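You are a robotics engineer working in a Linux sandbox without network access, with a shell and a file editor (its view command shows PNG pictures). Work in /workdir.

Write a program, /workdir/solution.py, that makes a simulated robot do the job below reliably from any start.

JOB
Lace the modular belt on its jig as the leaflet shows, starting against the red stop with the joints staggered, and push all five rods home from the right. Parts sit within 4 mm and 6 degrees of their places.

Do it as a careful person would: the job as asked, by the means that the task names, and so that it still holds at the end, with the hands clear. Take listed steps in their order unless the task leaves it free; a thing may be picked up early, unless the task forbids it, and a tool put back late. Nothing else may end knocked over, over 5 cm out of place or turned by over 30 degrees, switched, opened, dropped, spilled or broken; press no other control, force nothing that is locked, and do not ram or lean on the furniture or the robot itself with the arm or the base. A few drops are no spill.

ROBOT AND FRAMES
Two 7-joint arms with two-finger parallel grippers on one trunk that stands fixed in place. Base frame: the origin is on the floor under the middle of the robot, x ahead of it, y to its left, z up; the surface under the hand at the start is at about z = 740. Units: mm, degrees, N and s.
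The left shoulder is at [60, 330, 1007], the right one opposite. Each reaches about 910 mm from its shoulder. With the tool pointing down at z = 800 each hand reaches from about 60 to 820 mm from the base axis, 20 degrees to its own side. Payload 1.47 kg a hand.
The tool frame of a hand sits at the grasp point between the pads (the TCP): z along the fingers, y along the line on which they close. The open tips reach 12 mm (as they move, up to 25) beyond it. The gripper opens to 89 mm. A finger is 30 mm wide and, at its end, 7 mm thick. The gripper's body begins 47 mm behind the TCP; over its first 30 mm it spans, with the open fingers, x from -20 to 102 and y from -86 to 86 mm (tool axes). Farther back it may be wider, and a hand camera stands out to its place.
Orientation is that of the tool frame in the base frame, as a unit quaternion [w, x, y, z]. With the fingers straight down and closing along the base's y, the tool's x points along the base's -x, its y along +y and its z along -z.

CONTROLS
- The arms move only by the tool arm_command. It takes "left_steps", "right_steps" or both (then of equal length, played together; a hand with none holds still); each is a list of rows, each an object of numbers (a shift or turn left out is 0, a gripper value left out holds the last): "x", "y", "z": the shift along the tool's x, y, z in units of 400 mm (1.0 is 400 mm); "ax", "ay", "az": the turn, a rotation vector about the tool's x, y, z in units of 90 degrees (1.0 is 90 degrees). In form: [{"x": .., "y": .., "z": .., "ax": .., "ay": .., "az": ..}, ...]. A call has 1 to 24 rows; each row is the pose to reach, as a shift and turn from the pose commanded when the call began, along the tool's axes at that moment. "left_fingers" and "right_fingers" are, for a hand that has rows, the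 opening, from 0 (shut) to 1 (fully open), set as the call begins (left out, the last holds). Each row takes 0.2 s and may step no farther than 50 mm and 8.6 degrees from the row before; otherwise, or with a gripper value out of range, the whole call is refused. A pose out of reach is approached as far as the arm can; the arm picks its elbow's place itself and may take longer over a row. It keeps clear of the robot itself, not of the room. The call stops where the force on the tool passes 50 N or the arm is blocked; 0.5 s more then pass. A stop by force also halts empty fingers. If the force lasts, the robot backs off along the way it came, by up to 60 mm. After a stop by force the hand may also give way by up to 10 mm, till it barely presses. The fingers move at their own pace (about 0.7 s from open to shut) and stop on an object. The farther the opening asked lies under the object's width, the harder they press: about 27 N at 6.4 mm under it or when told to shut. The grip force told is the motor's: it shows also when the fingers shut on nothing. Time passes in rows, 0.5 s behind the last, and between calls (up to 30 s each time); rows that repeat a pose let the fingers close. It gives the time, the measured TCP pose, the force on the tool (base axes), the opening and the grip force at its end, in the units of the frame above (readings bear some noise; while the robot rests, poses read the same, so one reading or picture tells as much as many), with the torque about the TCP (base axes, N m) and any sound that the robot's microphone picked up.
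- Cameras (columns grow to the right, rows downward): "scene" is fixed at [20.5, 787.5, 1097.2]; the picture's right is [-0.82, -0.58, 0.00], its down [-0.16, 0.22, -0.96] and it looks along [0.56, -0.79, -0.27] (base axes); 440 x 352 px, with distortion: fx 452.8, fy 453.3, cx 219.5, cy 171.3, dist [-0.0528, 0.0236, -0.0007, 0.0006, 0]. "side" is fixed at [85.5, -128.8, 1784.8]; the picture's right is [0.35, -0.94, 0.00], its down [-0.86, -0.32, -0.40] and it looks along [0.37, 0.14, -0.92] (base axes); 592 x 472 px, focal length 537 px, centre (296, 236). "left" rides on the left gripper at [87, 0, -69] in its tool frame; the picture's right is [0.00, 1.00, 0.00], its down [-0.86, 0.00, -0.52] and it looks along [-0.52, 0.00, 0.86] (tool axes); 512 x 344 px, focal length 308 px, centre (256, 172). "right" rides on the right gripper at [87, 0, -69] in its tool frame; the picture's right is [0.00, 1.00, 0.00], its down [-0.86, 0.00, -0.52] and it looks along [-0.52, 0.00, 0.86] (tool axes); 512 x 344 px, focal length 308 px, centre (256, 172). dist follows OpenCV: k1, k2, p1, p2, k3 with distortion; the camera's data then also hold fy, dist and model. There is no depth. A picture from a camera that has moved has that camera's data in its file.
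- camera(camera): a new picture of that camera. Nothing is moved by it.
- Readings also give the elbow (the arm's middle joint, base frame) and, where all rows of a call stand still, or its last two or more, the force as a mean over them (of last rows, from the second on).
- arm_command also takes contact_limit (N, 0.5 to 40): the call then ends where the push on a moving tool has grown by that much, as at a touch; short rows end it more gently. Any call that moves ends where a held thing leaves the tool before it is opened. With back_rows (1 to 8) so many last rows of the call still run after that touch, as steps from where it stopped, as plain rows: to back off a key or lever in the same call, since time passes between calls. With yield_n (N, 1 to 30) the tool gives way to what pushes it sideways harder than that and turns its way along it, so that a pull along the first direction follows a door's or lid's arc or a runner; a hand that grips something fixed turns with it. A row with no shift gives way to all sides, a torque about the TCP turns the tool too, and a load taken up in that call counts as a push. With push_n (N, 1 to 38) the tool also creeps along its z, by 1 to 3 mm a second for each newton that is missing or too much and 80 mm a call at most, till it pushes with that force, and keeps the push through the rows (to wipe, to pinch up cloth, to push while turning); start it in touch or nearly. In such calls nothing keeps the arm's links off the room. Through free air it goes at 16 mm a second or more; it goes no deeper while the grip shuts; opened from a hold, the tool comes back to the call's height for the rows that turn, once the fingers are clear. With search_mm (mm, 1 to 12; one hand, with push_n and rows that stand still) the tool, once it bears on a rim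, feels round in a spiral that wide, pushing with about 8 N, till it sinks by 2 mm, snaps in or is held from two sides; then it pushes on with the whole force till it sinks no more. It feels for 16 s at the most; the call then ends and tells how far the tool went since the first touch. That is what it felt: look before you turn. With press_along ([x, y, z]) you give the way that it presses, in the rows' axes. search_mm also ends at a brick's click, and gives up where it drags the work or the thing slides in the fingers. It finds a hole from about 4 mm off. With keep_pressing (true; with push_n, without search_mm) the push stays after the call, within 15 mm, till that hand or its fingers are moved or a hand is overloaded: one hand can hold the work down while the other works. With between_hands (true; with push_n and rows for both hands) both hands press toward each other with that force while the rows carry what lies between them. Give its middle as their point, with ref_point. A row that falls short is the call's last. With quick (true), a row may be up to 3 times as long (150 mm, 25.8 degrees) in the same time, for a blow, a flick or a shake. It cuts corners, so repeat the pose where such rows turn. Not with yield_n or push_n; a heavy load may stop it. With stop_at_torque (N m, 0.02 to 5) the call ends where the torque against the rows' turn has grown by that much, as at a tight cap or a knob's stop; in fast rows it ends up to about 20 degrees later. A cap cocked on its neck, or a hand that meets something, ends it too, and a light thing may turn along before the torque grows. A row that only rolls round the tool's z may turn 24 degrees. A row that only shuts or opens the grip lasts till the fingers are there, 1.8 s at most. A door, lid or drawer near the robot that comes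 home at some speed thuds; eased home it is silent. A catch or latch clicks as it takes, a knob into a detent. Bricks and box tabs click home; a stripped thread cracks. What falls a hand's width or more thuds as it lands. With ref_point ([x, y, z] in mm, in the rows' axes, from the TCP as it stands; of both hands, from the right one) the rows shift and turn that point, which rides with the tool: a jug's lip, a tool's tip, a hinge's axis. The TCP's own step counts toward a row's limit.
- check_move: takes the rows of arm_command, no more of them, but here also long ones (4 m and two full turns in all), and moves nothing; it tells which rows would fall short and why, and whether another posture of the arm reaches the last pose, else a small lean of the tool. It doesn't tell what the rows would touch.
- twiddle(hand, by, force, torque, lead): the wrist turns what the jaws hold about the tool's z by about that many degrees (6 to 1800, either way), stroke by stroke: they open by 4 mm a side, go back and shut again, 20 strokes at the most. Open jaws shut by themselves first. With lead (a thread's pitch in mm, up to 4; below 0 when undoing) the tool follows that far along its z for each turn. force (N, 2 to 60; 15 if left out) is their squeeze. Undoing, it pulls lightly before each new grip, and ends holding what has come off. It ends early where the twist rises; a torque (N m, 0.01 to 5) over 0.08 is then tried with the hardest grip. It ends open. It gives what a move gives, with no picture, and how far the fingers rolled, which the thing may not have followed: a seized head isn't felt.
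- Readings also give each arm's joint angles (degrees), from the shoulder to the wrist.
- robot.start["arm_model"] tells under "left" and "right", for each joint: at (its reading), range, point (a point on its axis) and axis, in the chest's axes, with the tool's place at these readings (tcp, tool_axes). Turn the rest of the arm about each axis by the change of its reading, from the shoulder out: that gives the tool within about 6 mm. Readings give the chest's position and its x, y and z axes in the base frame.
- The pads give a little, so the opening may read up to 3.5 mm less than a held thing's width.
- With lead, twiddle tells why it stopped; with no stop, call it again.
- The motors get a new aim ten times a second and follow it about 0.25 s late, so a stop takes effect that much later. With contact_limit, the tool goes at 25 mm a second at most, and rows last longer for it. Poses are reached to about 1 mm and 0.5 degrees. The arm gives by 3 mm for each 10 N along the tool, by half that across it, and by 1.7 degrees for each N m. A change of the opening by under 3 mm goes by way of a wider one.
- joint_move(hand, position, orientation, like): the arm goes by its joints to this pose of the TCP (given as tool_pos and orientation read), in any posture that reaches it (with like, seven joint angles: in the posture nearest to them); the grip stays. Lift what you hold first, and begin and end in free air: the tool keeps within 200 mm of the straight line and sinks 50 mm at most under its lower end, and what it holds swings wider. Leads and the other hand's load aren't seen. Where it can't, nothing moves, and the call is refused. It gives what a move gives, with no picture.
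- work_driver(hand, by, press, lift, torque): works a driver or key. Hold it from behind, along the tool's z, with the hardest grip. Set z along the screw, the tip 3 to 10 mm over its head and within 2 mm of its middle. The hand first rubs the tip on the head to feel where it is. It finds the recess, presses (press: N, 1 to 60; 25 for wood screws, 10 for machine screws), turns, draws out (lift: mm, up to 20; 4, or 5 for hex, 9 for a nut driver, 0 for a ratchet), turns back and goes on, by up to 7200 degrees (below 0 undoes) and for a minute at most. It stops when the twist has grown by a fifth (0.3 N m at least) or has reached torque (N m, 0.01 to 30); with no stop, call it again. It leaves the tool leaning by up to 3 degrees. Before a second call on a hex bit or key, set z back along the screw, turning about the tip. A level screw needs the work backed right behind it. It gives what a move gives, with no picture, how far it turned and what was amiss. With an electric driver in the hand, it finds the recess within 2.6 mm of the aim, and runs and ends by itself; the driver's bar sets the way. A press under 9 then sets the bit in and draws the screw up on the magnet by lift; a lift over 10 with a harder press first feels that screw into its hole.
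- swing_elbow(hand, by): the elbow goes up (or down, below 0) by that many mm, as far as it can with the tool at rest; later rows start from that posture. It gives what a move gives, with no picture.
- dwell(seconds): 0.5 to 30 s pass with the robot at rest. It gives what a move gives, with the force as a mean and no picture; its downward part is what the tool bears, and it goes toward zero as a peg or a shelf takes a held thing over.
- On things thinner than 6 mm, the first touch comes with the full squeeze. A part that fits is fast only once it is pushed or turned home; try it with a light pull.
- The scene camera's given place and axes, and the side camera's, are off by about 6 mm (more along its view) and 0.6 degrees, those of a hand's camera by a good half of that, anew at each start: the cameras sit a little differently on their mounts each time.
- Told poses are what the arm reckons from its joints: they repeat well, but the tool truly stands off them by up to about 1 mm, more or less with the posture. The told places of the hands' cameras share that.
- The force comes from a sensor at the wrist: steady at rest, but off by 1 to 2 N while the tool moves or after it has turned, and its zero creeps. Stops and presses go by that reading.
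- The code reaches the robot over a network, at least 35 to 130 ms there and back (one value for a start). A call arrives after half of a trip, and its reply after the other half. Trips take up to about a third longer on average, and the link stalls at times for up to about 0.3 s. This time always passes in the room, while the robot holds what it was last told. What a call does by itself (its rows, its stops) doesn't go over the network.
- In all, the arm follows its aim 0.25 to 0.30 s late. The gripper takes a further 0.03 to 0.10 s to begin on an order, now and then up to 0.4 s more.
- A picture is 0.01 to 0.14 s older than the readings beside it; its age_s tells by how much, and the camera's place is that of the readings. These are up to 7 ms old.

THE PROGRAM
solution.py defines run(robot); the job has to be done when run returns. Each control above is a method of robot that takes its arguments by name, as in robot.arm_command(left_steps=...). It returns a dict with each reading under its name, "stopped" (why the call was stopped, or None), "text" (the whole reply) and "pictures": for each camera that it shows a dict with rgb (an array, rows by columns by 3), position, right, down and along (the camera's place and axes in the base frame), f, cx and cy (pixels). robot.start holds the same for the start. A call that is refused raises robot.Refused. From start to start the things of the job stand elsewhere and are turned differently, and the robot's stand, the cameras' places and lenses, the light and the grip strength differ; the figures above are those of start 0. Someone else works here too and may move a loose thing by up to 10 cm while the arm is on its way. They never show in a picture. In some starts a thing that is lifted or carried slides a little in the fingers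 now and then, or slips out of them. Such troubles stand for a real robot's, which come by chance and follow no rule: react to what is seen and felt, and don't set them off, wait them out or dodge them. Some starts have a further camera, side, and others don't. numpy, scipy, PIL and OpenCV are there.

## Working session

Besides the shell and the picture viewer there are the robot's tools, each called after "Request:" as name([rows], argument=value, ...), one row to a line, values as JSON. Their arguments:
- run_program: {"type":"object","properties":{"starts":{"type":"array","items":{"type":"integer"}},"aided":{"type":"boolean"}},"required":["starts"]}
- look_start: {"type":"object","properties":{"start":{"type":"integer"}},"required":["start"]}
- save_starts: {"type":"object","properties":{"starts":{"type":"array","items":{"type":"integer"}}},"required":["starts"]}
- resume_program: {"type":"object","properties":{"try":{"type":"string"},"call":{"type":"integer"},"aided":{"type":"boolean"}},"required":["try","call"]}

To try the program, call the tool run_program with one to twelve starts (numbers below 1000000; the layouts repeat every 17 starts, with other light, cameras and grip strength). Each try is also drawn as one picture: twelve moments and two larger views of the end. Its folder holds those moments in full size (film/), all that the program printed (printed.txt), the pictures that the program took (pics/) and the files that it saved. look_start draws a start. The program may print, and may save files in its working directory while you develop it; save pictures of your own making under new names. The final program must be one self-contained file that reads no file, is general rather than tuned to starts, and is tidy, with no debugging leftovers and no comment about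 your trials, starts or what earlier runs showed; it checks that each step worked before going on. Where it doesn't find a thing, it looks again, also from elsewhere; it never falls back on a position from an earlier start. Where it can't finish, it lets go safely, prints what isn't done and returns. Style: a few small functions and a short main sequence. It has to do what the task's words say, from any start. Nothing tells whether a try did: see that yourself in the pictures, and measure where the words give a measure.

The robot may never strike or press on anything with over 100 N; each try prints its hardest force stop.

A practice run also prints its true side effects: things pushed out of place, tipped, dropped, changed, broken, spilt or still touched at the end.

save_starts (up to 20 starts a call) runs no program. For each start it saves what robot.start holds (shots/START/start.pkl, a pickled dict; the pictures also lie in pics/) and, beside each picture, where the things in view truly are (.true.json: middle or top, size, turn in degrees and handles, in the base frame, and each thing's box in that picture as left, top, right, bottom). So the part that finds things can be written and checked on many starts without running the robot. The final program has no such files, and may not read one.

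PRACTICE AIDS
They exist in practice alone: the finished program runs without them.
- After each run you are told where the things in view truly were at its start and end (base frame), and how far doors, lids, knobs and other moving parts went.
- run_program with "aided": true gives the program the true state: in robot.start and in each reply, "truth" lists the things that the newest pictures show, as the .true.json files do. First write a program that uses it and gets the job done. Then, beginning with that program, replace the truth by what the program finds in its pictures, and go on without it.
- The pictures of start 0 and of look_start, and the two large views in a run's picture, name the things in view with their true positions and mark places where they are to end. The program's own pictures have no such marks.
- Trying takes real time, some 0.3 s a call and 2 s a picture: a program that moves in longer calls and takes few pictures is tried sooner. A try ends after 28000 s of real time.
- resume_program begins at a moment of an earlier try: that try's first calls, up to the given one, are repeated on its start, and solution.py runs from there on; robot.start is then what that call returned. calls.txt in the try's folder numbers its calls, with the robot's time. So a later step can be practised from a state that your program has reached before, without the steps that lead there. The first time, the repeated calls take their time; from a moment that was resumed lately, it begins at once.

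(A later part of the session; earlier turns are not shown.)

View /workdir/w/side0.png

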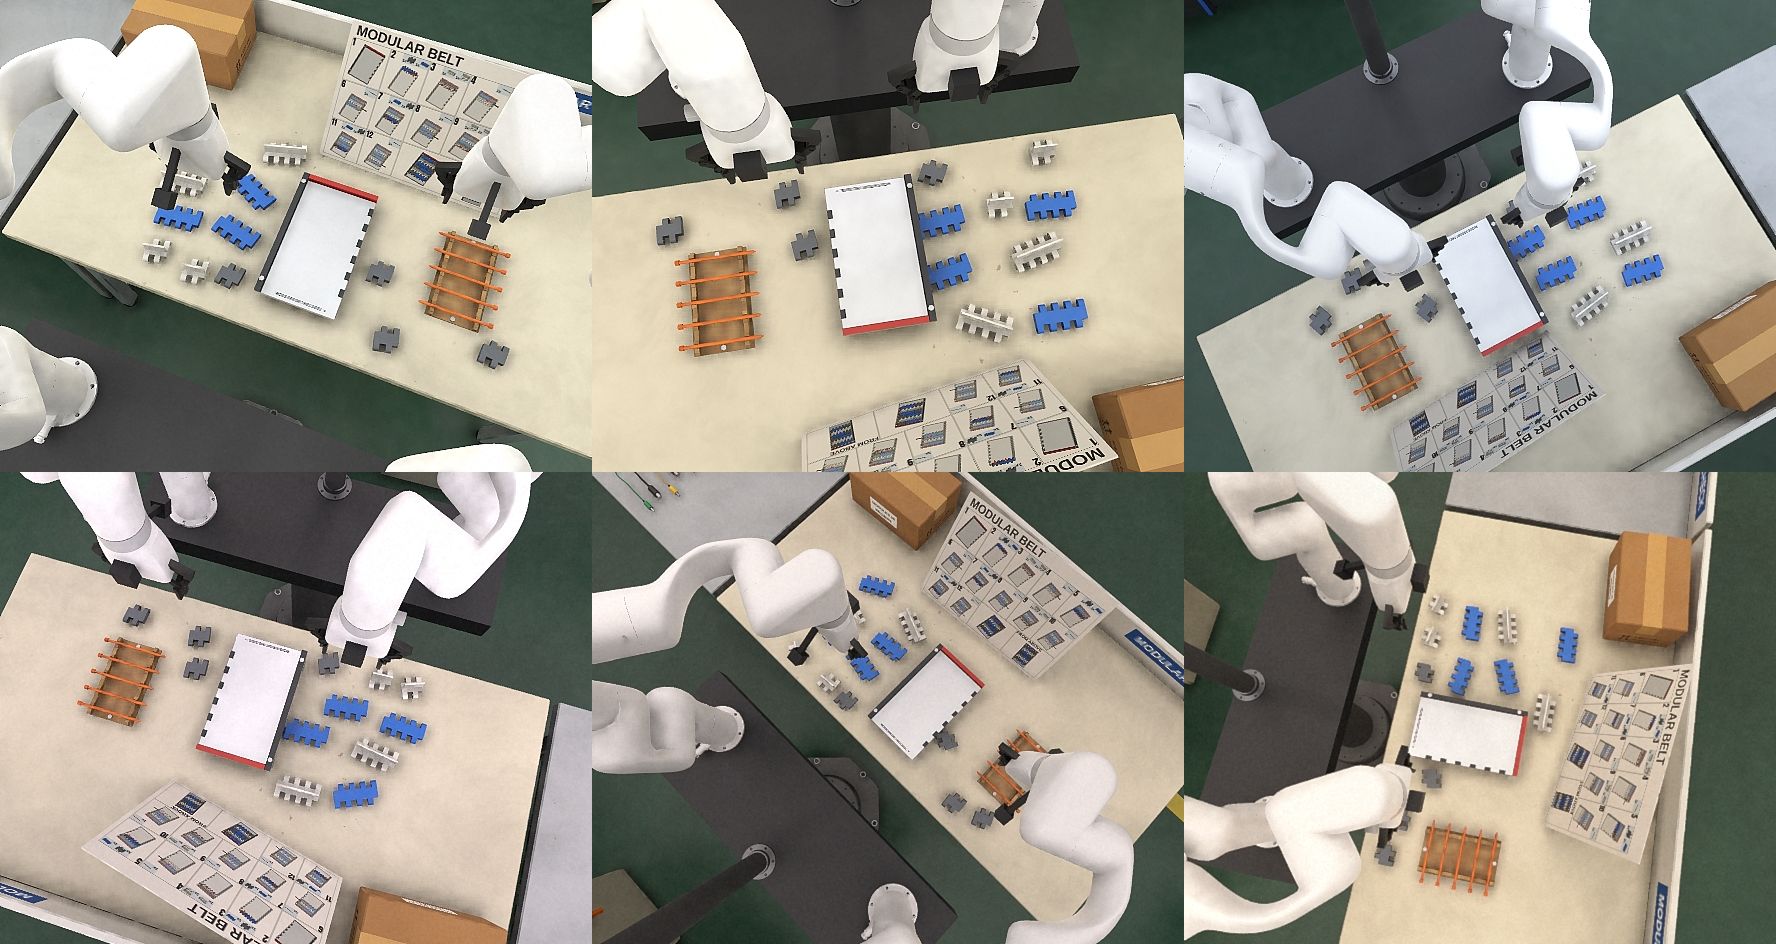

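View /workdir/w/side1.png

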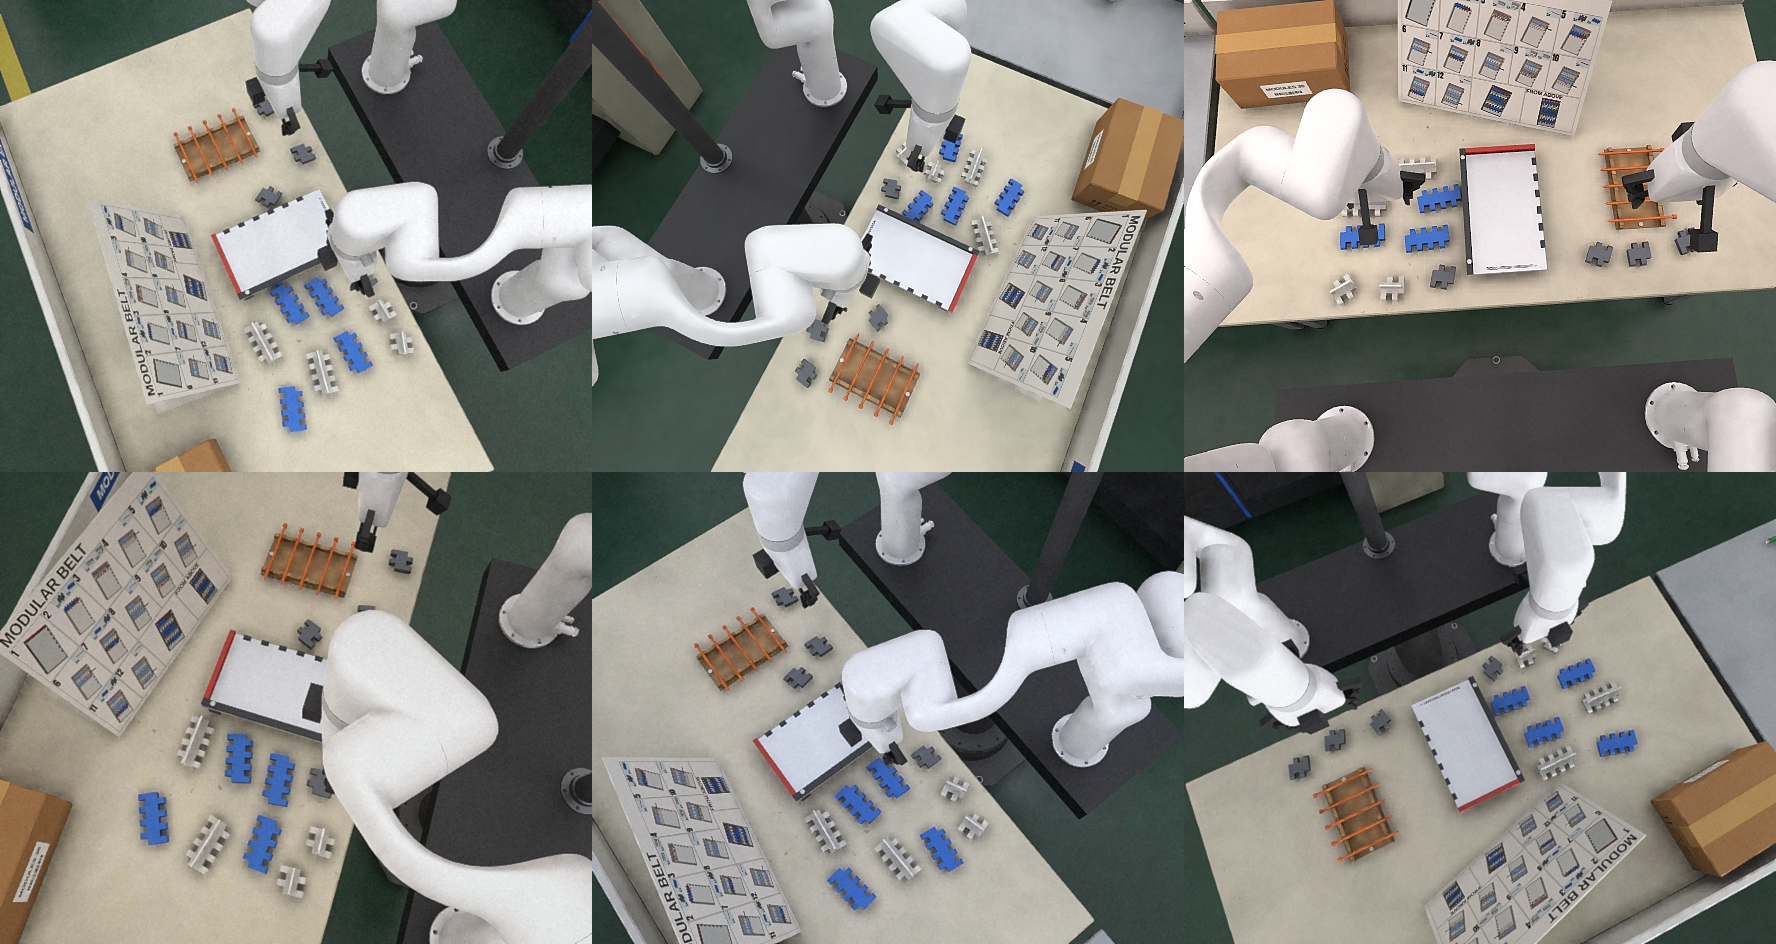

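```bash
cd /workdir; cat > w/ov2.py <<'E'
import pickle,json,glob,cv2,numpy as np
T=[json.load(open(f'shots/{i}/pics/000_left.true.json'))['things'] for i in range(17)]
print([len(t) for t in T])
for k in range(16):
    a=np.array([t[k]['centre']+[t[k]['yaw']] for t in T if len(t)>k])
    print(T[0][k]['name'],a.min(0),a.max(0))
tiles=[]
for i,t in enumerate(T):
    im=np.full((300,560,3),255,np.uint8)
    for x in t:
        c=np.array(x['centre'][:2]);a=np.radians(x['yaw']);R=np.array([[np.cos(a),-np.sin(a)],[np.sin(a),np.cos(a)]])
        s=np.array(x['size'][:2])/2
        if 'rod' in x['name']: s=np.array([5,75])
        P=np.array([c+R@(s*k) for k in [(1,1),(1,-1),(-1,-1),(-1,1)]])
        px=np.stack([(420-P[:,1])*0.6,(770-P[:,0])*0.6],1).astype(np.int32)
        col=(0,128,255) if 'rod' in x['name'] else (200,200,200) if 'flight' in x['name'] else (255,0,0) if 'long' in x['name'] else (70,70,70)
        cv2.fillPoly(im,[px],col)
    cv2.putText(im,str(i),(500,30),0,1,(0,0,0),2); cv2.rectangle(im,(0,0),(559,299),(0,0,0))
    tiles.append(im)
tiles.append(tiles[0]*0)
cv2.imwrite('w/lay.png',np.vstack([np.hstack(tiles[r*3:r*3+3]) for r in range(6)]))
E
python3 w/ov2.py
```

```text
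[16, 16, 16, 16, 16, 16, 16, 16, 16, 16, 16, 16, 16, 16, 16, 16, 16]
long belt module [ 630.  247.  747. -109.] [725. 332. 747. -52.]
short belt module [ 355. -414.  747. -104.] [ 416. -341.  747.  -59.]
short flight module [ 347.  224.  760. -119.] [455. 346. 760. -53.]
long flight module [ 619.   77.  760. -120.] [694. 172. 760. -52.]
long belt module [ 538.   97.  747. -118.] [580. 167. 747. -67.]
short belt module [ 352. -305.  747. -113.] [ 497. -144.  747.  -57.]
short belt module [ 345. -234.  747. -117.] [ 497. -132.  747.  -55.]
long belt module [ 449.  273.  747. -101.] [470. 330. 747. -81.]
long flight module [ 541.  275.  760. -107.] [563. 338. 760. -66.]
short flight module [ 344.  200.  760. -108.] [441. 253. 760. -63.]
short belt module [ 356.  106.  747. -129.] [454. 211. 747. -65.]
long belt module [ 450.  107.  747. -104.] [477. 185. 747. -69.]
hinge rod [ 466. -321.  757.  180.] [ 466. -321.  757.  180.]
hinge rod [ 506. -321.  757.  180.] [ 506. -321.  757.  180.]
hinge rod [ 546. -321.  757.  180.] [ 546. -321.  757.  180.]
hinge rod [ 586. -321.  757.  180.] [ 586. -321.  757.  180.]
```

View /workdir/w/lay.png

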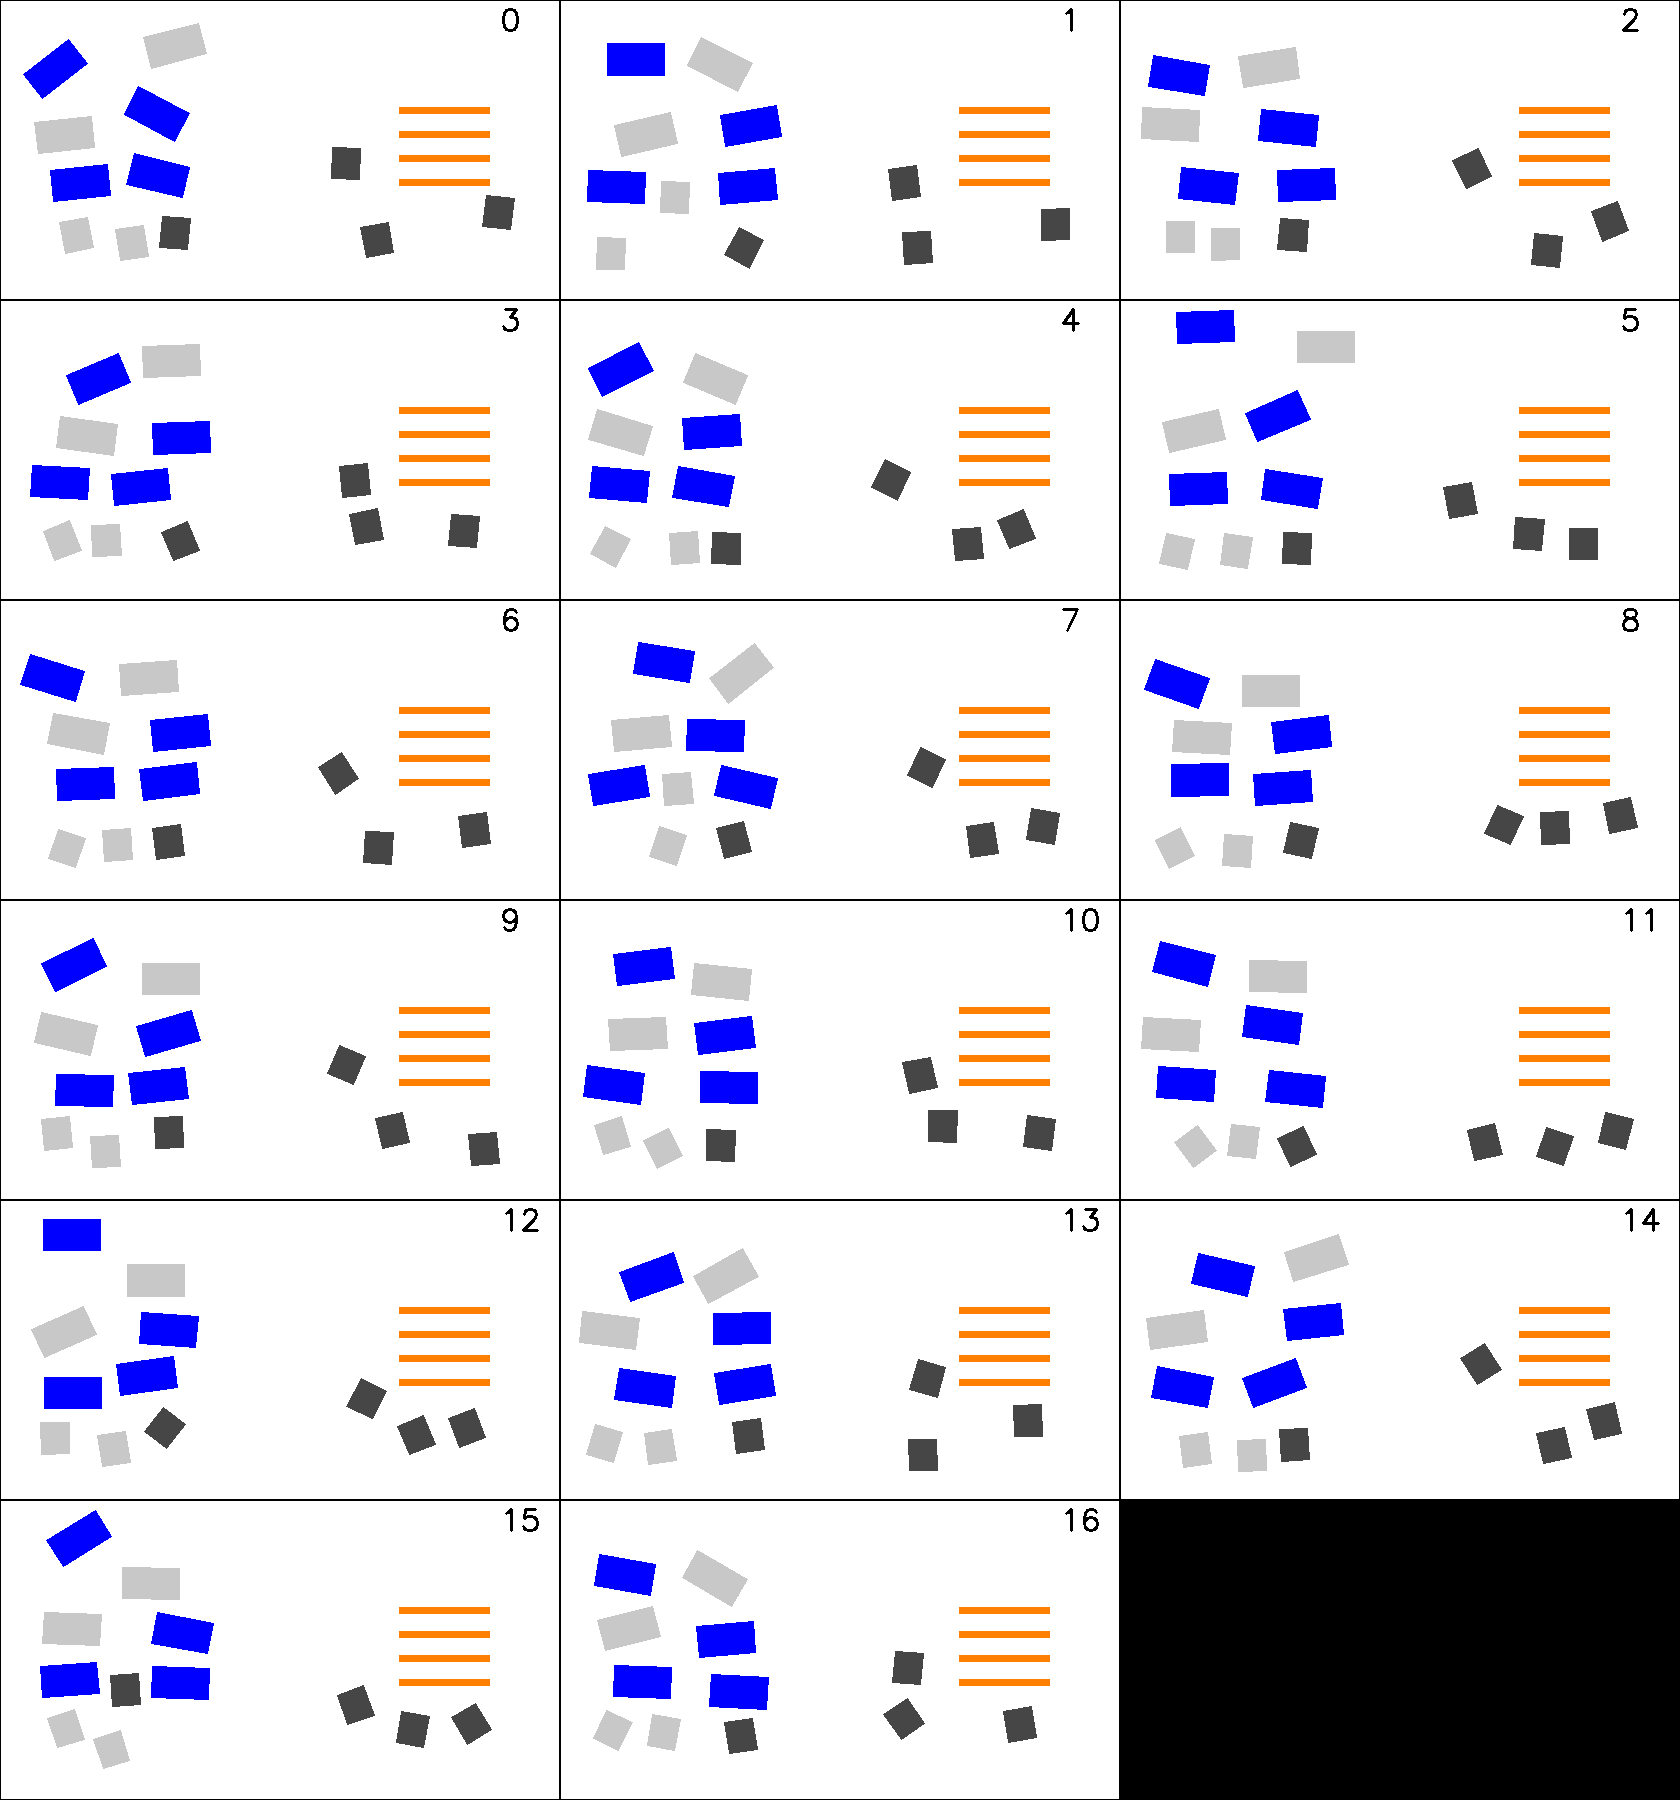

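```bash
cd /workdir; cat > w/geo.py <<'E'
import numpy as np, json, cv2, pickle
def load(p):
    d=json.load(open(p.replace('.png','.json')))
    for k in ('position','right','down','along'): d[k]=np.array(d[k],float)
    d['rgb']=cv2.imread(p)[...,::-1].copy()
    return d
def ray(c,u,v):
    return c['along']+c['right']*(u-c['cx'])/c['f']+c['down']*(v-c['cy'])/c['f']
def hit(c,u,v,z):
    r=ray(c,u,v); return c['position']+r*(z-c['position'][2])/r[2]
def proj(c,P):
    d=np.asarray(P,float)-c['position']; z=d@c['along']
    return np.stack([c['cx']+c['f']*(d@c['right'])/z,c['cy']+c['f']*(d@c['down'])/z],-1)
def tri(obs):
    A=np.zeros((3,3));b=np.zeros(3)
    for c,u,v in obs:
        r=ray(c,u,v);r/=np.linalg.norm(r);M=np.eye(3)-np.outer(r,r);A+=M;b+=M@c['position']
    return np.linalg.solve(A,b)
E
cd w; python3 -c "
from geo import *
r=load('../shots/0/pics/000_right.png');l=load('../shots/0/pics/000_left.png');s=load('../shots/0/pics/000_side.png');sc=load('../shots/0/pics/000_scene.png')
print(hit(r,177,188,740),hit(s,322,155,740),tri([(s,352,20),(sc,107,73)]))
print([hit(s,u,v,750).round() for u,v in [(305,172),(378,197),(335,320),(255,290)]])
print(hit(r,135,130,757),hit(r,270,130,757))
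"
```

```text
[ 707.85002405 -364.2540013   740.        ] [718.0796523   46.87137881 740.        ] [ 853.29898531   52.00815011 1026.39825956]
[array([657.,  66., 750.]), array([ 655., -104.,  750.]), array([ 364., -105.,  750.]), array([366.,  65., 750.])]
[ 620.93175214 -394.07497089  757.        ] [ 621.20187709 -248.6022379   757.        ]
```

```bash
cd /workdir; cat > w/lib0.py <<'E'
import numpy as np, cv2, pickle
from scipy.spatial.transform import Rotation as Rot
DOWN=np.array([[-1.,0,0],[0,1,0],[0,0,-1]])
def rz(a): return Rot.from_euler('z',a,degrees=True).as_matrix()
def ry(a): return Rot.from_euler('y',a,degrees=True).as_matrix()
def rx(a): return Rot.from_euler('x',a,degrees=True).as_matrix()
def down(yaw=0,pitch=0): return rz(yaw)@ry(pitch)@DOWN
def qmat(q): return Rot.from_quat([q[1],q[2],q[3],q[0]]).as_matrix()
CAM=np.array([87.,0,-69])
class Arm:
    def __init__(s,robot,name):
        s.robot=robot;s.name=name;s.take(robot.start);s.cp=s.p.copy();s.cR=s.R.copy()
    def take(s,r):
        n=s.name;s.r=r
        s.p=np.array(r[n+'_tool_pos'],float);s.R=qmat(r[n+'_orientation']);s.f=np.array(r[n+'_force']);s.open=r[n+'_opening'];s.j=r[n+'_joint angles']
    def rows(s,way,step,ast):
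        out=[];p,R=s.cp,s.cR
        for P,Q in way:
            P=np.asarray(P,float);Q=R if Q is None else Q
            rv=Rot.from_matrix(R.T@Q).as_rotvec()
            n=max(1,int(np.ceil(max(np.linalg.norm(P-p)/step,np.degrees(np.linalg.norm(rv))/ast))))
            out+=[(p+(P-p)*k/n,R@Rot.from_rotvec(rv*k/n).as_matrix()) for k in range(1,n+1)]
            p,R=P,Q
        return out
    def rel(s,P,Q):
        d=s.cR.T@(P-s.cp)/400;a=Rot.from_matrix(s.cR.T@Q).as_rotvec(degrees=True)/90
        return dict(zip(('x','y','z','ax','ay','az'),map(float,[*d,*a])))
    def path(s,way,step=40,ast=8,fingers=None,**kw):
        rows=s.rows(way,step,ast)
        for i in range(0,len(rows),24):
            ch=rows[i:i+24];a={s.name+'_steps':[s.rel(*x) for x in ch]}
            if fingers is not None:a[s.name+'_fingers']=float(np.clip(fingers/89,0,1))
            r=s.robot.arm_command(**a,**kw);s.take(r)
            if r['stopped'] or 'push_n' in kw or 'yield_n' in kw:
                s.cp,s.cR=s.p.copy(),s.R.copy();print('stopped',r['stopped']);break
            s.cp,s.cR=ch[-1]
        print(s.name,'to',np.round(rows[-1][0],1),'err',np.round(s.p-rows[-1][0],1),np.round(Rot.from_matrix(s.R@rows[-1][1].T).as_rotvec(degrees=True),2),'f',s.f,'o',s.open,'j',np.round(s.j).astype(int).tolist(),'t',r['time'])
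        return r
    def go(s,P,Q=None,**kw): return s.path([(P,Q)],**kw)
    def cam_at(s,C,Q,**kw): return s.go(np.asarray(C)-Q@CAM,Q,**kw)
    def look(s): return s.robot.camera(camera=s.name)['pictures'][s.name]
E
cat w/lib0.py > solution.py; cat >> solution.py <<'E'
def run(robot):
    L=Arm(robot,'left');R=Arm(robot,'right')
    r=L.go([430,330,1050],down());print(r['text']);print(r.keys(),r['pictures'].keys())
    Q=down(0,-33)
    n=np.array([-0.9,0,0.44])
    R.go([520,-290,1000],Q)
    for k,h in enumerate((0.78,0.52,0.26)):
        for y in (-290,-160,-30)[::1 if k%2==0 else -1]:
            T=np.array([712+141*h,y,740+286*h])
            R.cam_at(T+n*175,Q);R.look()
    R.go([520,-30,950],down())
    for x in (440,580):
        R.cam_at([x,-20,960],down(0,31));R.look()
    R.go([520,-100,900],down(90));R.look()
    R.go([520,-100,810],down(90));R.look()
    R.go([620,-100,810],down(90));R.look()
    R.go([620,30,810],down(90));R.look()
    R.go([497,-157,790],down(90));R.look()
    R.go([497,-200,790],down(90,-40));R.look()
    R.go([560,-150,790],down(90,-40));R.look()
    R.go([520,-200,900],down(0));R.look()
    R.cam_at([540,-320,940],down(0,31));R.look()
    R.go([466,-320,800],down(0));R.look()
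    R.go([410,-320,800],down(0,-40));R.look()
    L.cam_at([465,286,910],down(0,31));L.look()
    L.cam_at([545,312,930],down(0,31));L.look()
    L.go([545,312,830],down(-84));L.look()
    L.go([545,390,810],down(-84,-40));L.look()
E
```

```text
(no output)
```

Request:
run_program(starts=[0], aided=true)

```text
start 0: the program ran to its end; ended at 57 s after 55 calls; force stops 0; side effects: none; picture: runs/002_start0/film.png
truly, at the start (base frame, mm): long belt module middle [655.0, 327.0, 747.0], turned -52.0 degrees; short belt module middle [416.0, -411.0, 747.0], turned -97.0 degrees; short flight module middle [378.0, 293.0, 760.0], turned -79.0 degrees; long flight module middle [694.0, 129.0, 760.0], turned -75.0 degrees; long belt module middle [580.0, 159.0, 747.0], turned -118.0 degrees; short belt module middle [497.0, -157.0, 747.0], turned -92.0 degrees; short belt module middle [370.0, -209.0, 747.0], turned -80.0 degrees; long belt module middle [465.0, 286.0, 747.0], turned -84.0 degrees; long flight module middle [545.0, 312.0, 760.0], turned -84.0 degrees; short flight module middle [365.0, 200.0, 760.0], turned -82.0 degrees; short belt module middle [382.0, 128.0, 747.0], turned -95.0 degrees; long belt module middle [477.0, 156.0, 747.0], turned -104.0 degrees; hinge rod middle [466.0, -321.0, 757.0], turned 180.0 degrees; hinge rod middle [506.0, -321.0, 757.0], turned 180.0 degrees; hinge rod middle [546.0, -321.0, 757.0], turned 180.0 degrees; hinge rod middle [586.0, -321.0, 757.0], turned 180.0 degrees
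truly, at the end (base frame, mm): long belt module middle [655.0, 327.0, 747.0], turned -52.0 degrees; short belt module middle [416.0, -411.0, 747.0], turned -97.0 degrees; short flight module middle [378.0, 293.0, 760.0], turned -79.0 degrees; long flight module middle [694.0, 129.0, 760.0], turned -75.0 degrees; long belt module middle [580.0, 159.0, 747.0], turned -118.0 degrees; short belt module middle [497.0, -157.0, 747.0], turned -92.0 degrees; short belt module middle [370.0, -209.0, 747.0], turned -80.0 degrees; long belt module middle [465.0, 286.0, 747.0], turned -84.0 degrees; long flight module middle [545.0, 312.0, 760.0], turned -84.0 degrees; short flight module middle [365.0, 200.0, 760.0], turned -82.0 degrees; short belt module middle [382.0, 128.0, 747.0], turned -95.0 degrees; long belt module middle [477.0, 156.0, 747.0], turned -104.0 degrees; hinge rod middle [466.0, -321.0, 757.0], turned 180.0 degrees; hinge rod middle [506.0, -321.0, 757.0], turned 180.0 degrees; hinge rod middle [546.0, -321.0, 757.0], turned 180.0 degrees; hinge rod middle [586.0, -321.0, 757.0], turned 180.0 degrees
2, 79, 97, -43, 77, -119] t 22.7
right to [479. -20. 856.] err [-0.3  0.3  0.3] [ 0.2  -0.15  0.3 ] f [-0.5 -0.2 -0.5] o 88.8 j [-12, 61, 68, 80, -31, 94, -125] t 24.2
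right to [619. -20. 856.] err [-47.9  -1.   -0.3] [-0.03 -0.04 -0.11] f [-0.2 -0.3 -0.4] o 88.8 j [18, 74, 40, 24, -20, 114, -144] t 26.0
right to [ 520. -100.  900.] err [-28.5  15.3  -9. ] [ -4.97   4.97 -17.34] f [-2.8 -3.3  1.3] o 88.8 j [-26, 97, 115, 103, -86, 122, -175] t 29.6
right to [ 520. -100.  810.] err [-34.2   8.9  20.3] [ -4.8    5.13 -17.91] f [-3.  -3.4  1.3] o 88.8 j [-32, 100, 107, 109, -89, 115, -175] t 31.8
right to [ 620. -100.  810.] err [-134.     8.6   20.1] [ -5.05   5.05 -17.91] f [-2.8 -3.3  1.3] o 88.8 j [-32, 100, 107, 109, -89, 115, -175] t 32.8
right to [620.  30. 810.] err [-116.2  -66.2   14.1] [ -5.21   5.05 -17.91] f [-2.5 -3.5  1.5] o 88.8 j [-22, 96, 105, 98, -90, 112, -176] t 34.0
right to [ 497. -157.  790.] err [-169.7  -19.2   41.5] [ -4.8    4.8  -18.08] f [-2.8 -3.3  1.4] o 88.8 j [-59, 101, 106, 146, -77, 112, -163] t 36.0
right to [ 497. -200.  790.] err [-176.4    5.8   45.2] [-25.92   8.24 -17.35] f [-2.6 -3.3  1.8] o 88.8 j [-83, 118, 103, 160, -85, 107, -175] t 37.6
right to [ 560. -150.  790.] err [-216.2  -34.8   36.7] [-25.97   8.39 -18.02] f [-2.6 -3.6  1.7] o 88.8 j [-78, 118, 102, 156, -88, 107, -175] t 38.9
right to [ 520. -200.  900.] err [-203.3   30.7   50.8] [-26.03   8.6  -18.01] f [ 0.8  1.4 -0.6] o 88.8 j [-47, 58, 110, 125, -43, 112, -77] t 42.3
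right to [ 579. -320.  836.] err [-252.1    2.9  107.4] [-26.     8.36 -17.73] f [ 0.3  1.2 -1.4] o 88.8 j [-68, 72, 104, 119, -36, 126, -90] t 44.1
right to [ 466. -320.  800.] err [-252.9   25.   119.9] [-26.13   8.13 -17.88] f [ 0.6  1.2 -0.5] o 88.8 j [-105, 54, 145, 158, -30, 99, -100] t 46.5
right to [ 410. -320.  800.] err [-213.    30.6  120.8] [-21.45  35.72 -23.88] f [0.9 1.6 0. ] o 88.8 j [-121, 55, 171, 165, -22, 93, -106] t 48.2
left to [504. 286. 806.] err [-0.5 -0.1 -0.2] [ 0.03 -0.15  0.11] f [-0.3 -1.1  0.2] o 88.8 j [143, -46, -128, 99, -27, 85, -154] t 51.5
left to [584. 312. 826.] err [-0.4  0.2 -0.3] [ 0.03 -0.04  0.11] f [-0.4 -0.5 -0.4] o 88.8 j [152, -58, -130, 70, -32, 100, -159] t 53.0
left to [545. 312. 830.] err [19.6  0.6 -2.2] [11.32 12.58 40.9 ] f [-0.3 -0.2  0.1] o 88.8 j [131, -95, -74, 95, -86, 121, -176] t 55.5
left to [545. 390. 810.] err [ -3.9 -55.4  17.9] [32.85 23.4  38.98] f [ 0.1 -0.1  0.3] o 88.8 j [113, -104, -72, 114, -90, 111, -175] t 56.9
```

```bash
cd /workdir; ls runs/002_start0 runs/002_start0/pics; head -c 5000 runs/002_start0/printed.txt; head -20 runs/002_start0/calls.txt
```

```text
runs/002_start0:
calls.txt
film
film.png
pics
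printed.txt
solution.py

runs/002_start0/pics:
000_left.json
000_left.png
000_right.json
000_right.png
000_scene.json
000_scene.png
000_side.json
000_side.png
005_right.json
005_right.png
007_right.json
007_right.png
009_right.json
009_right.png
012_right.json
012_right.png
014_right.json
014_right.png
016_right.json
016_right.png
018_right.json
018_right.png
021_right.json
021_right.png
023_right.json
023_right.png
027_right.json
027_right.png
029_right.json
029_right.png
032_right.json
032_right.png
034_right.json
034_right.png
036_right.json
036_right.png
038_right.json
038_right.png
041_right.json
041_right.png
043_right.json
043_right.png
045_right.json
045_right.png
048_right.json
048_right.png
050_right.json
050_right.png
052_right.json
052_right.png
055_right.json
055_right.png
057_left.json
057_left.png
059_left.json
059_left.png
062_left.json
062_left.png
064_left.json
064_left.png
left to [ 430.  330. 1050.] err [-0.6  0.7 -0.2] [-0.11  0.11  0.  ] f [ 0.2 -0.4 -0.1] o 88.8 j [31, -24, -26, 124, -10, 78, -170] t 1.7
time: 1.7
left_tool_pos: [429.4, 330.7, 1049.8]
left_orientation: [-0.001, 0.0, 1.0, -0.001]
left_force: [0.2, -0.4, -0.1]
left_torque: [0.07, 0.03, -0.01]
left_opening: 88.8
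left_grip_force: 0.0
left_joint angles: [31.3, -24.0, -25.8, 124.1, -10.3, 78.0, -170.4]
left_elbow: [7.0, 389.3, 1293.9]
right_tool_pos: [575.1, -262.4, 995.7]
right_orientation: [0.0, 0.001, 1.0, 0.001]
right_force: [0.2, -0.2, -0.1]
right_torque: [0.04, 0.03, 0.0]
right_opening: 88.8
right_grip_force: 0.0
right_joint angles: [-59.7, 37.3, 87.0, 99.5, -37.8, 80.5, -146.2]
right_elbow: [196.0, -459.0, 1237.9]
left joints allow a turn about the tool's z of: [60.0, -360.0]
chest position: [-0.0, -0.2, 1006.9]
chest axes: [[1.0, 0.0, 0.0], [0.0, 1.0, 0.0], [0.0, 0.0, 1.0]]
dict_keys(['stopped', 'text', 'time', 'left_tool_pos', 'left_orientation', 'left_force', 'left_torque', 'left_opening', 'left_grip_force', 'left_joint angles', 'left_elbow', 'right_tool_pos', 'right_orientation', 'right_force', 'right_torque', 'right_opening', 'right_grip_force', 'right_joint angles', 'right_elbow', "left joints allow a turn about the tool's z of", 'chest position', 'chest axes', 'truth', 'pictures']) dict_keys([])
right to [ 520. -290. 1000.] err [-0.2  0.2  0.2] [-0.21 -0.24  0.3 ] f [0.3 0.4 0.7] o 88.8 j [-108, 45, 122, 141, -66, 47, -128] t 3.3
right to [ 775.  -290.  1029.6] err [0.1 0.8 1.4] [-0.21  0.12  0.3 ] f [0.6 0.4 0.6] o 88.8 j [-43, 45, 70, 82, -61, 53, -146] t 5.4
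right to [ 775.  -160.  1029.6] err [0.2 0.2 0.2] [-0.17  0.01  0.19] f [0.3 0.7 0.7] o 88.8 j [-24, 47, 65, 75, -64, 58, -135] t 7.2
right to [ 775.   -30.  1029.6] err [ 0.4 -1.2  0.8] [-0.17 -0.1   0.19] f [0.5 0.3 0.8] o 88.8 j [0, 54, 59, 54, -69, 67, -131] t 9.6
right to [738.4 -30.  955.2] err [0.7 0.6 0.2] [-0.17  0.01  0.19] f [0.4 0.3 0.8] o 88.8 j [-9, 51, 59, 76, -73, 57, -119] t 11.8
right to [ 738.4 -160.   955.2] err [0.1 0.5 0.5] [-0.17 -0.1   0.19] f [0.6 0.3 0.8] o 88.8 j [-31, 44, 63, 92, -70, 48, -125] t 13.5
right to [ 738.4 -290.   955.2] err [ 0.2 -0.6  0.1] [-0.14 -0.1   0.08] f [0.4 0.  0.6] o 88.8 j [-50, 43, 67, 98, -67, 41, -137] t 15.3
right to [ 701.7 -290.   880.9] err [0.9 0.4 0.7] [-0.21 -0.1   0.3 ] f [0.5 0.4 0.8] o 88.8 j [-51, 43, 62, 109, -78, 32, -125] t 16.7
right to [ 701.7 -160.   880.9] err [ 0.6 -0.4  0.8] [-0.17  0.01  0.19] f [0.5 0.4 0.8] o 88.8 j [-33, 44, 60, 103, -80, 40, -113] t 19.1
right to [701.7 -30.  880.9] err [-0.2 -0.1 -0.3] [-0.32  0.01  0.26] f [0.3 0.4 0.8] o 88.8 j [-13, 51, 57, 89, -81, 50, -107] t 20.9
right to [520. -30. 950.] err [ 0.2 -1.   0.4] [-0.23 -0.46  0.11] f [ 0.3 -0.4 -0.4] o 88.8 j [-26, 42, 79, 97, -43, 77, -119] t 22.7
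right to [479. -20. 856.] err [-0.3  0.3  0.3] [ 0.2  -0.15  0.3 ] f [-0.5 -0.2 -0.5] o 88.8 j [-12, 61, 68, 80, -31, 94, -125] t 24.2
right to [619. -20. 856.] err [-47.9  -1.   -0.3] [-0.03 -0.04 -0.11] f [-0.2 -0.3 -0.4] o 88.8 j [18, 74, 40, 24, -20, 114, -144] t 26.0
right to [ 520. -100.  900.] err [-28.5  15.3  -9. ] [ -4.97   4.97 -17.34] f [-2.8 -3.3  1.3] o 88.8 j [-26, 97, 115, 103, -86, 122, -175] t 29.6
right to [ 520. -100.  810.] err [-34.2   8.9  20.3] [ -4.8    5.13 -17.91] f [-3.  -3.4  1.3] o 88.8 j [-32, 100, 107, 109, -89, 115, -175] t 31.8
right to [ 620. -100.  810.] err [-134.     8.6   20.1] [ -5.05   5.05 -17.91] f [-2.8 -3.3  1.3] o 88.8 j [-32, 100, 107, 109, -89, 115, -175] t 32.8
right to [620.  30. 810.] err [-116.2  -66.2   14.1] [ -5.21   5.05 -17.91] f [-2.5 -3.5  1.5] o 88.8 j [-22, 96, 105, 98, -90, 112, -176] t 34.0
right to [ 497. -157.  790.] err [-169.7  -19.2   41.5] [ -4.8    4.8  -18.08] f [-2.8 -3.3  1.4] o 88.8 j [-59, 101, 106, 146, -77, 112, -163] t 36.0
right to [ 497. -200.  790.] err [-176.4    5.8   45.2] [-25.92   8.24 -17.35] f [-2.6 -3.3  1.8] o 88.8 j [-83, 118, 103, 160, -85, 107, -175] t 37.6
right to [ 560. -150.  790.] err [-216.2  -34.8   36.7] [-25.97   8.39 -18.02] f [-2.6 -3.6  1.7] o 88.8 j [-78, 118, 102, 156, -88, 107, -175] t 38.9
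right to [ 520. -200.  900.] err [-203.3   30.7   50.8] [-26.03   8.6  -18.01] f [ 0.8  1.4 -0.6] o 88.8 j [-47, 58, 110, 125, -43, 112, -77] t 42.3
right to [ 579. -320.  836.] err [-252.1    2.9  107.4] [-26.     8.36 -17.73] f [ 0.3  1.2 -1.4] o 88.8 j [-68, 72, 104, 119, -36, 126, -90] t 44.1
right to [ 466. -320.  800.] err [-252.9   25.   119.9] [-26.13   8.13 -17.88] f [ 0.6  1.2 -0.5] o 88.8 j [-105, 54, 145, 158, -30, 99, -100] t 46.5
right to [ 410. -320.  800.] err [-213.    30.6  120.8] [-21.45  35.72 -23.88] f [0.9 1.6 0. ] o 88.8 j [-121, 55, 171, 165, -22, 93, -106] t 48.2
left to [504. 286. 806.] err [-0.5 -0.1 -0.2] [ 0.03 -0.15  0.11] f [-0.3 -1.1  0.2] o 88.8 j [143, -46, -128, 99, -27, 85, -154] t 51.5
left to [584. 312. 826.] err [-0.4  0.2 -0.3] [ 0.03 -0.04  0.11] f [-0.4 -0.5 -0.4] o 88.8 j [152, -58, -130, 70, -32, 100, -159] t 51 1.7 s arm_command
2 3.3 s arm_command
3 5.4 s arm_command
4 5.5 s camera
5 7.2 s arm_command
6 7.3 s camera
7 9.6 s arm_command
8 9.7 s camera
9 11.8 s arm_command
10 11.9 s camera
11 13.5 s arm_command
12 13.6 s camera
13 15.3 s arm_command
14 15.4 s camera
15 16.7 s arm_command
16 16.9 s camera
17 19.1 s arm_command
18 19.3 s camera
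19 20.9 s arm_command
20 21.0 s camera
```

View /workdir/runs/002_start0/film.png

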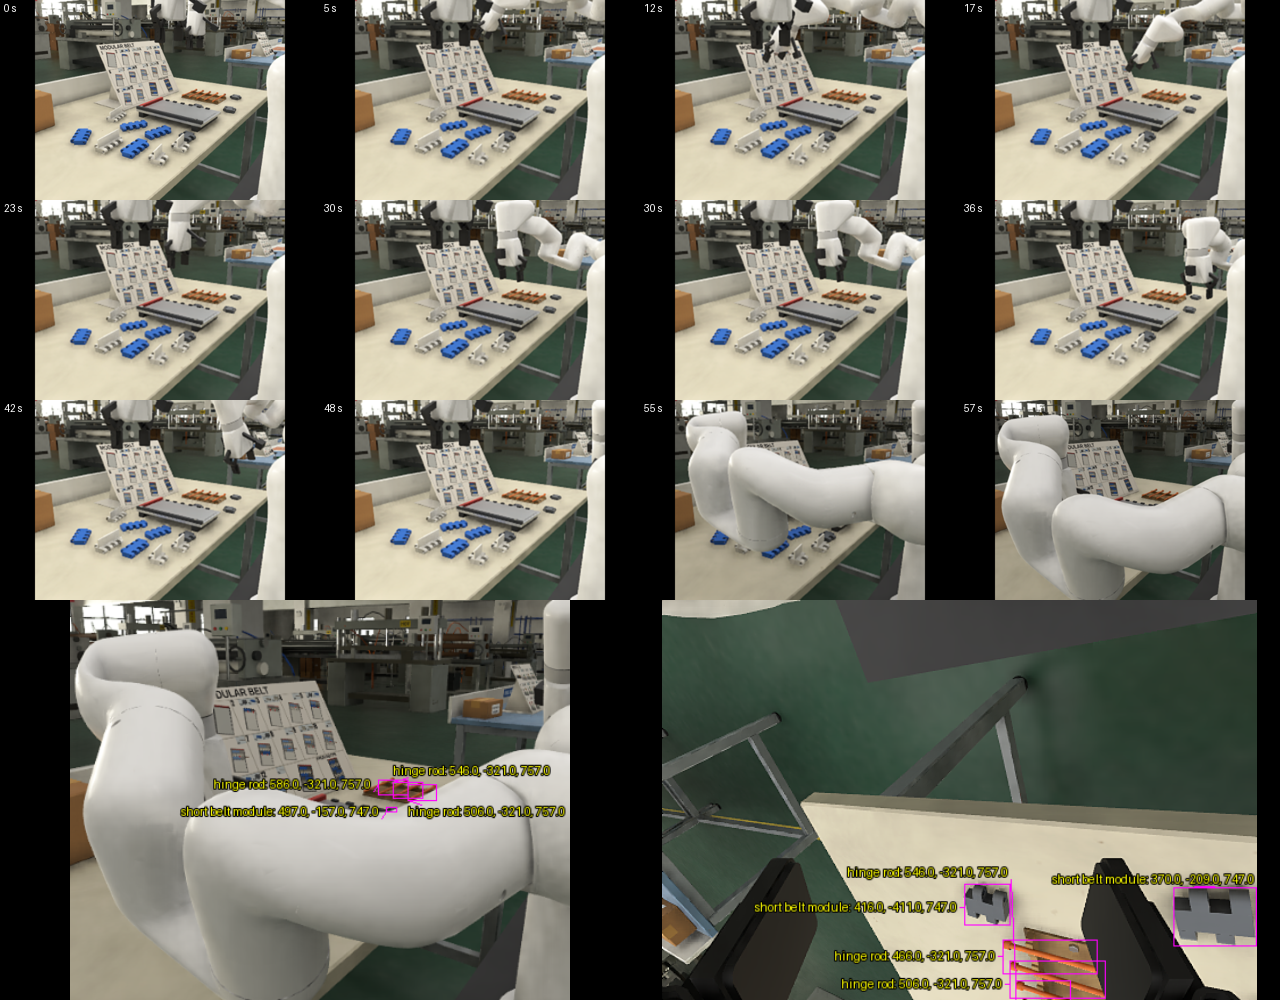

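```bash
cd /workdir/w; python3 -c "
from geo import *
ns=[[9,7,5],[12,14,16],[23,21,18]]
im=np.vstack([np.hstack([cv2.imread(f'../runs/002_start0/pics/{n:03d}_right.png')[::-1,::-1] for n in r]) for r in ns])
cv2.imwrite('leaf.png',cv2.resize(im,None,fx=1.3,fy=1.3,interpolation=cv2.INTER_CUBIC))
"
```

```text
(no output)
```

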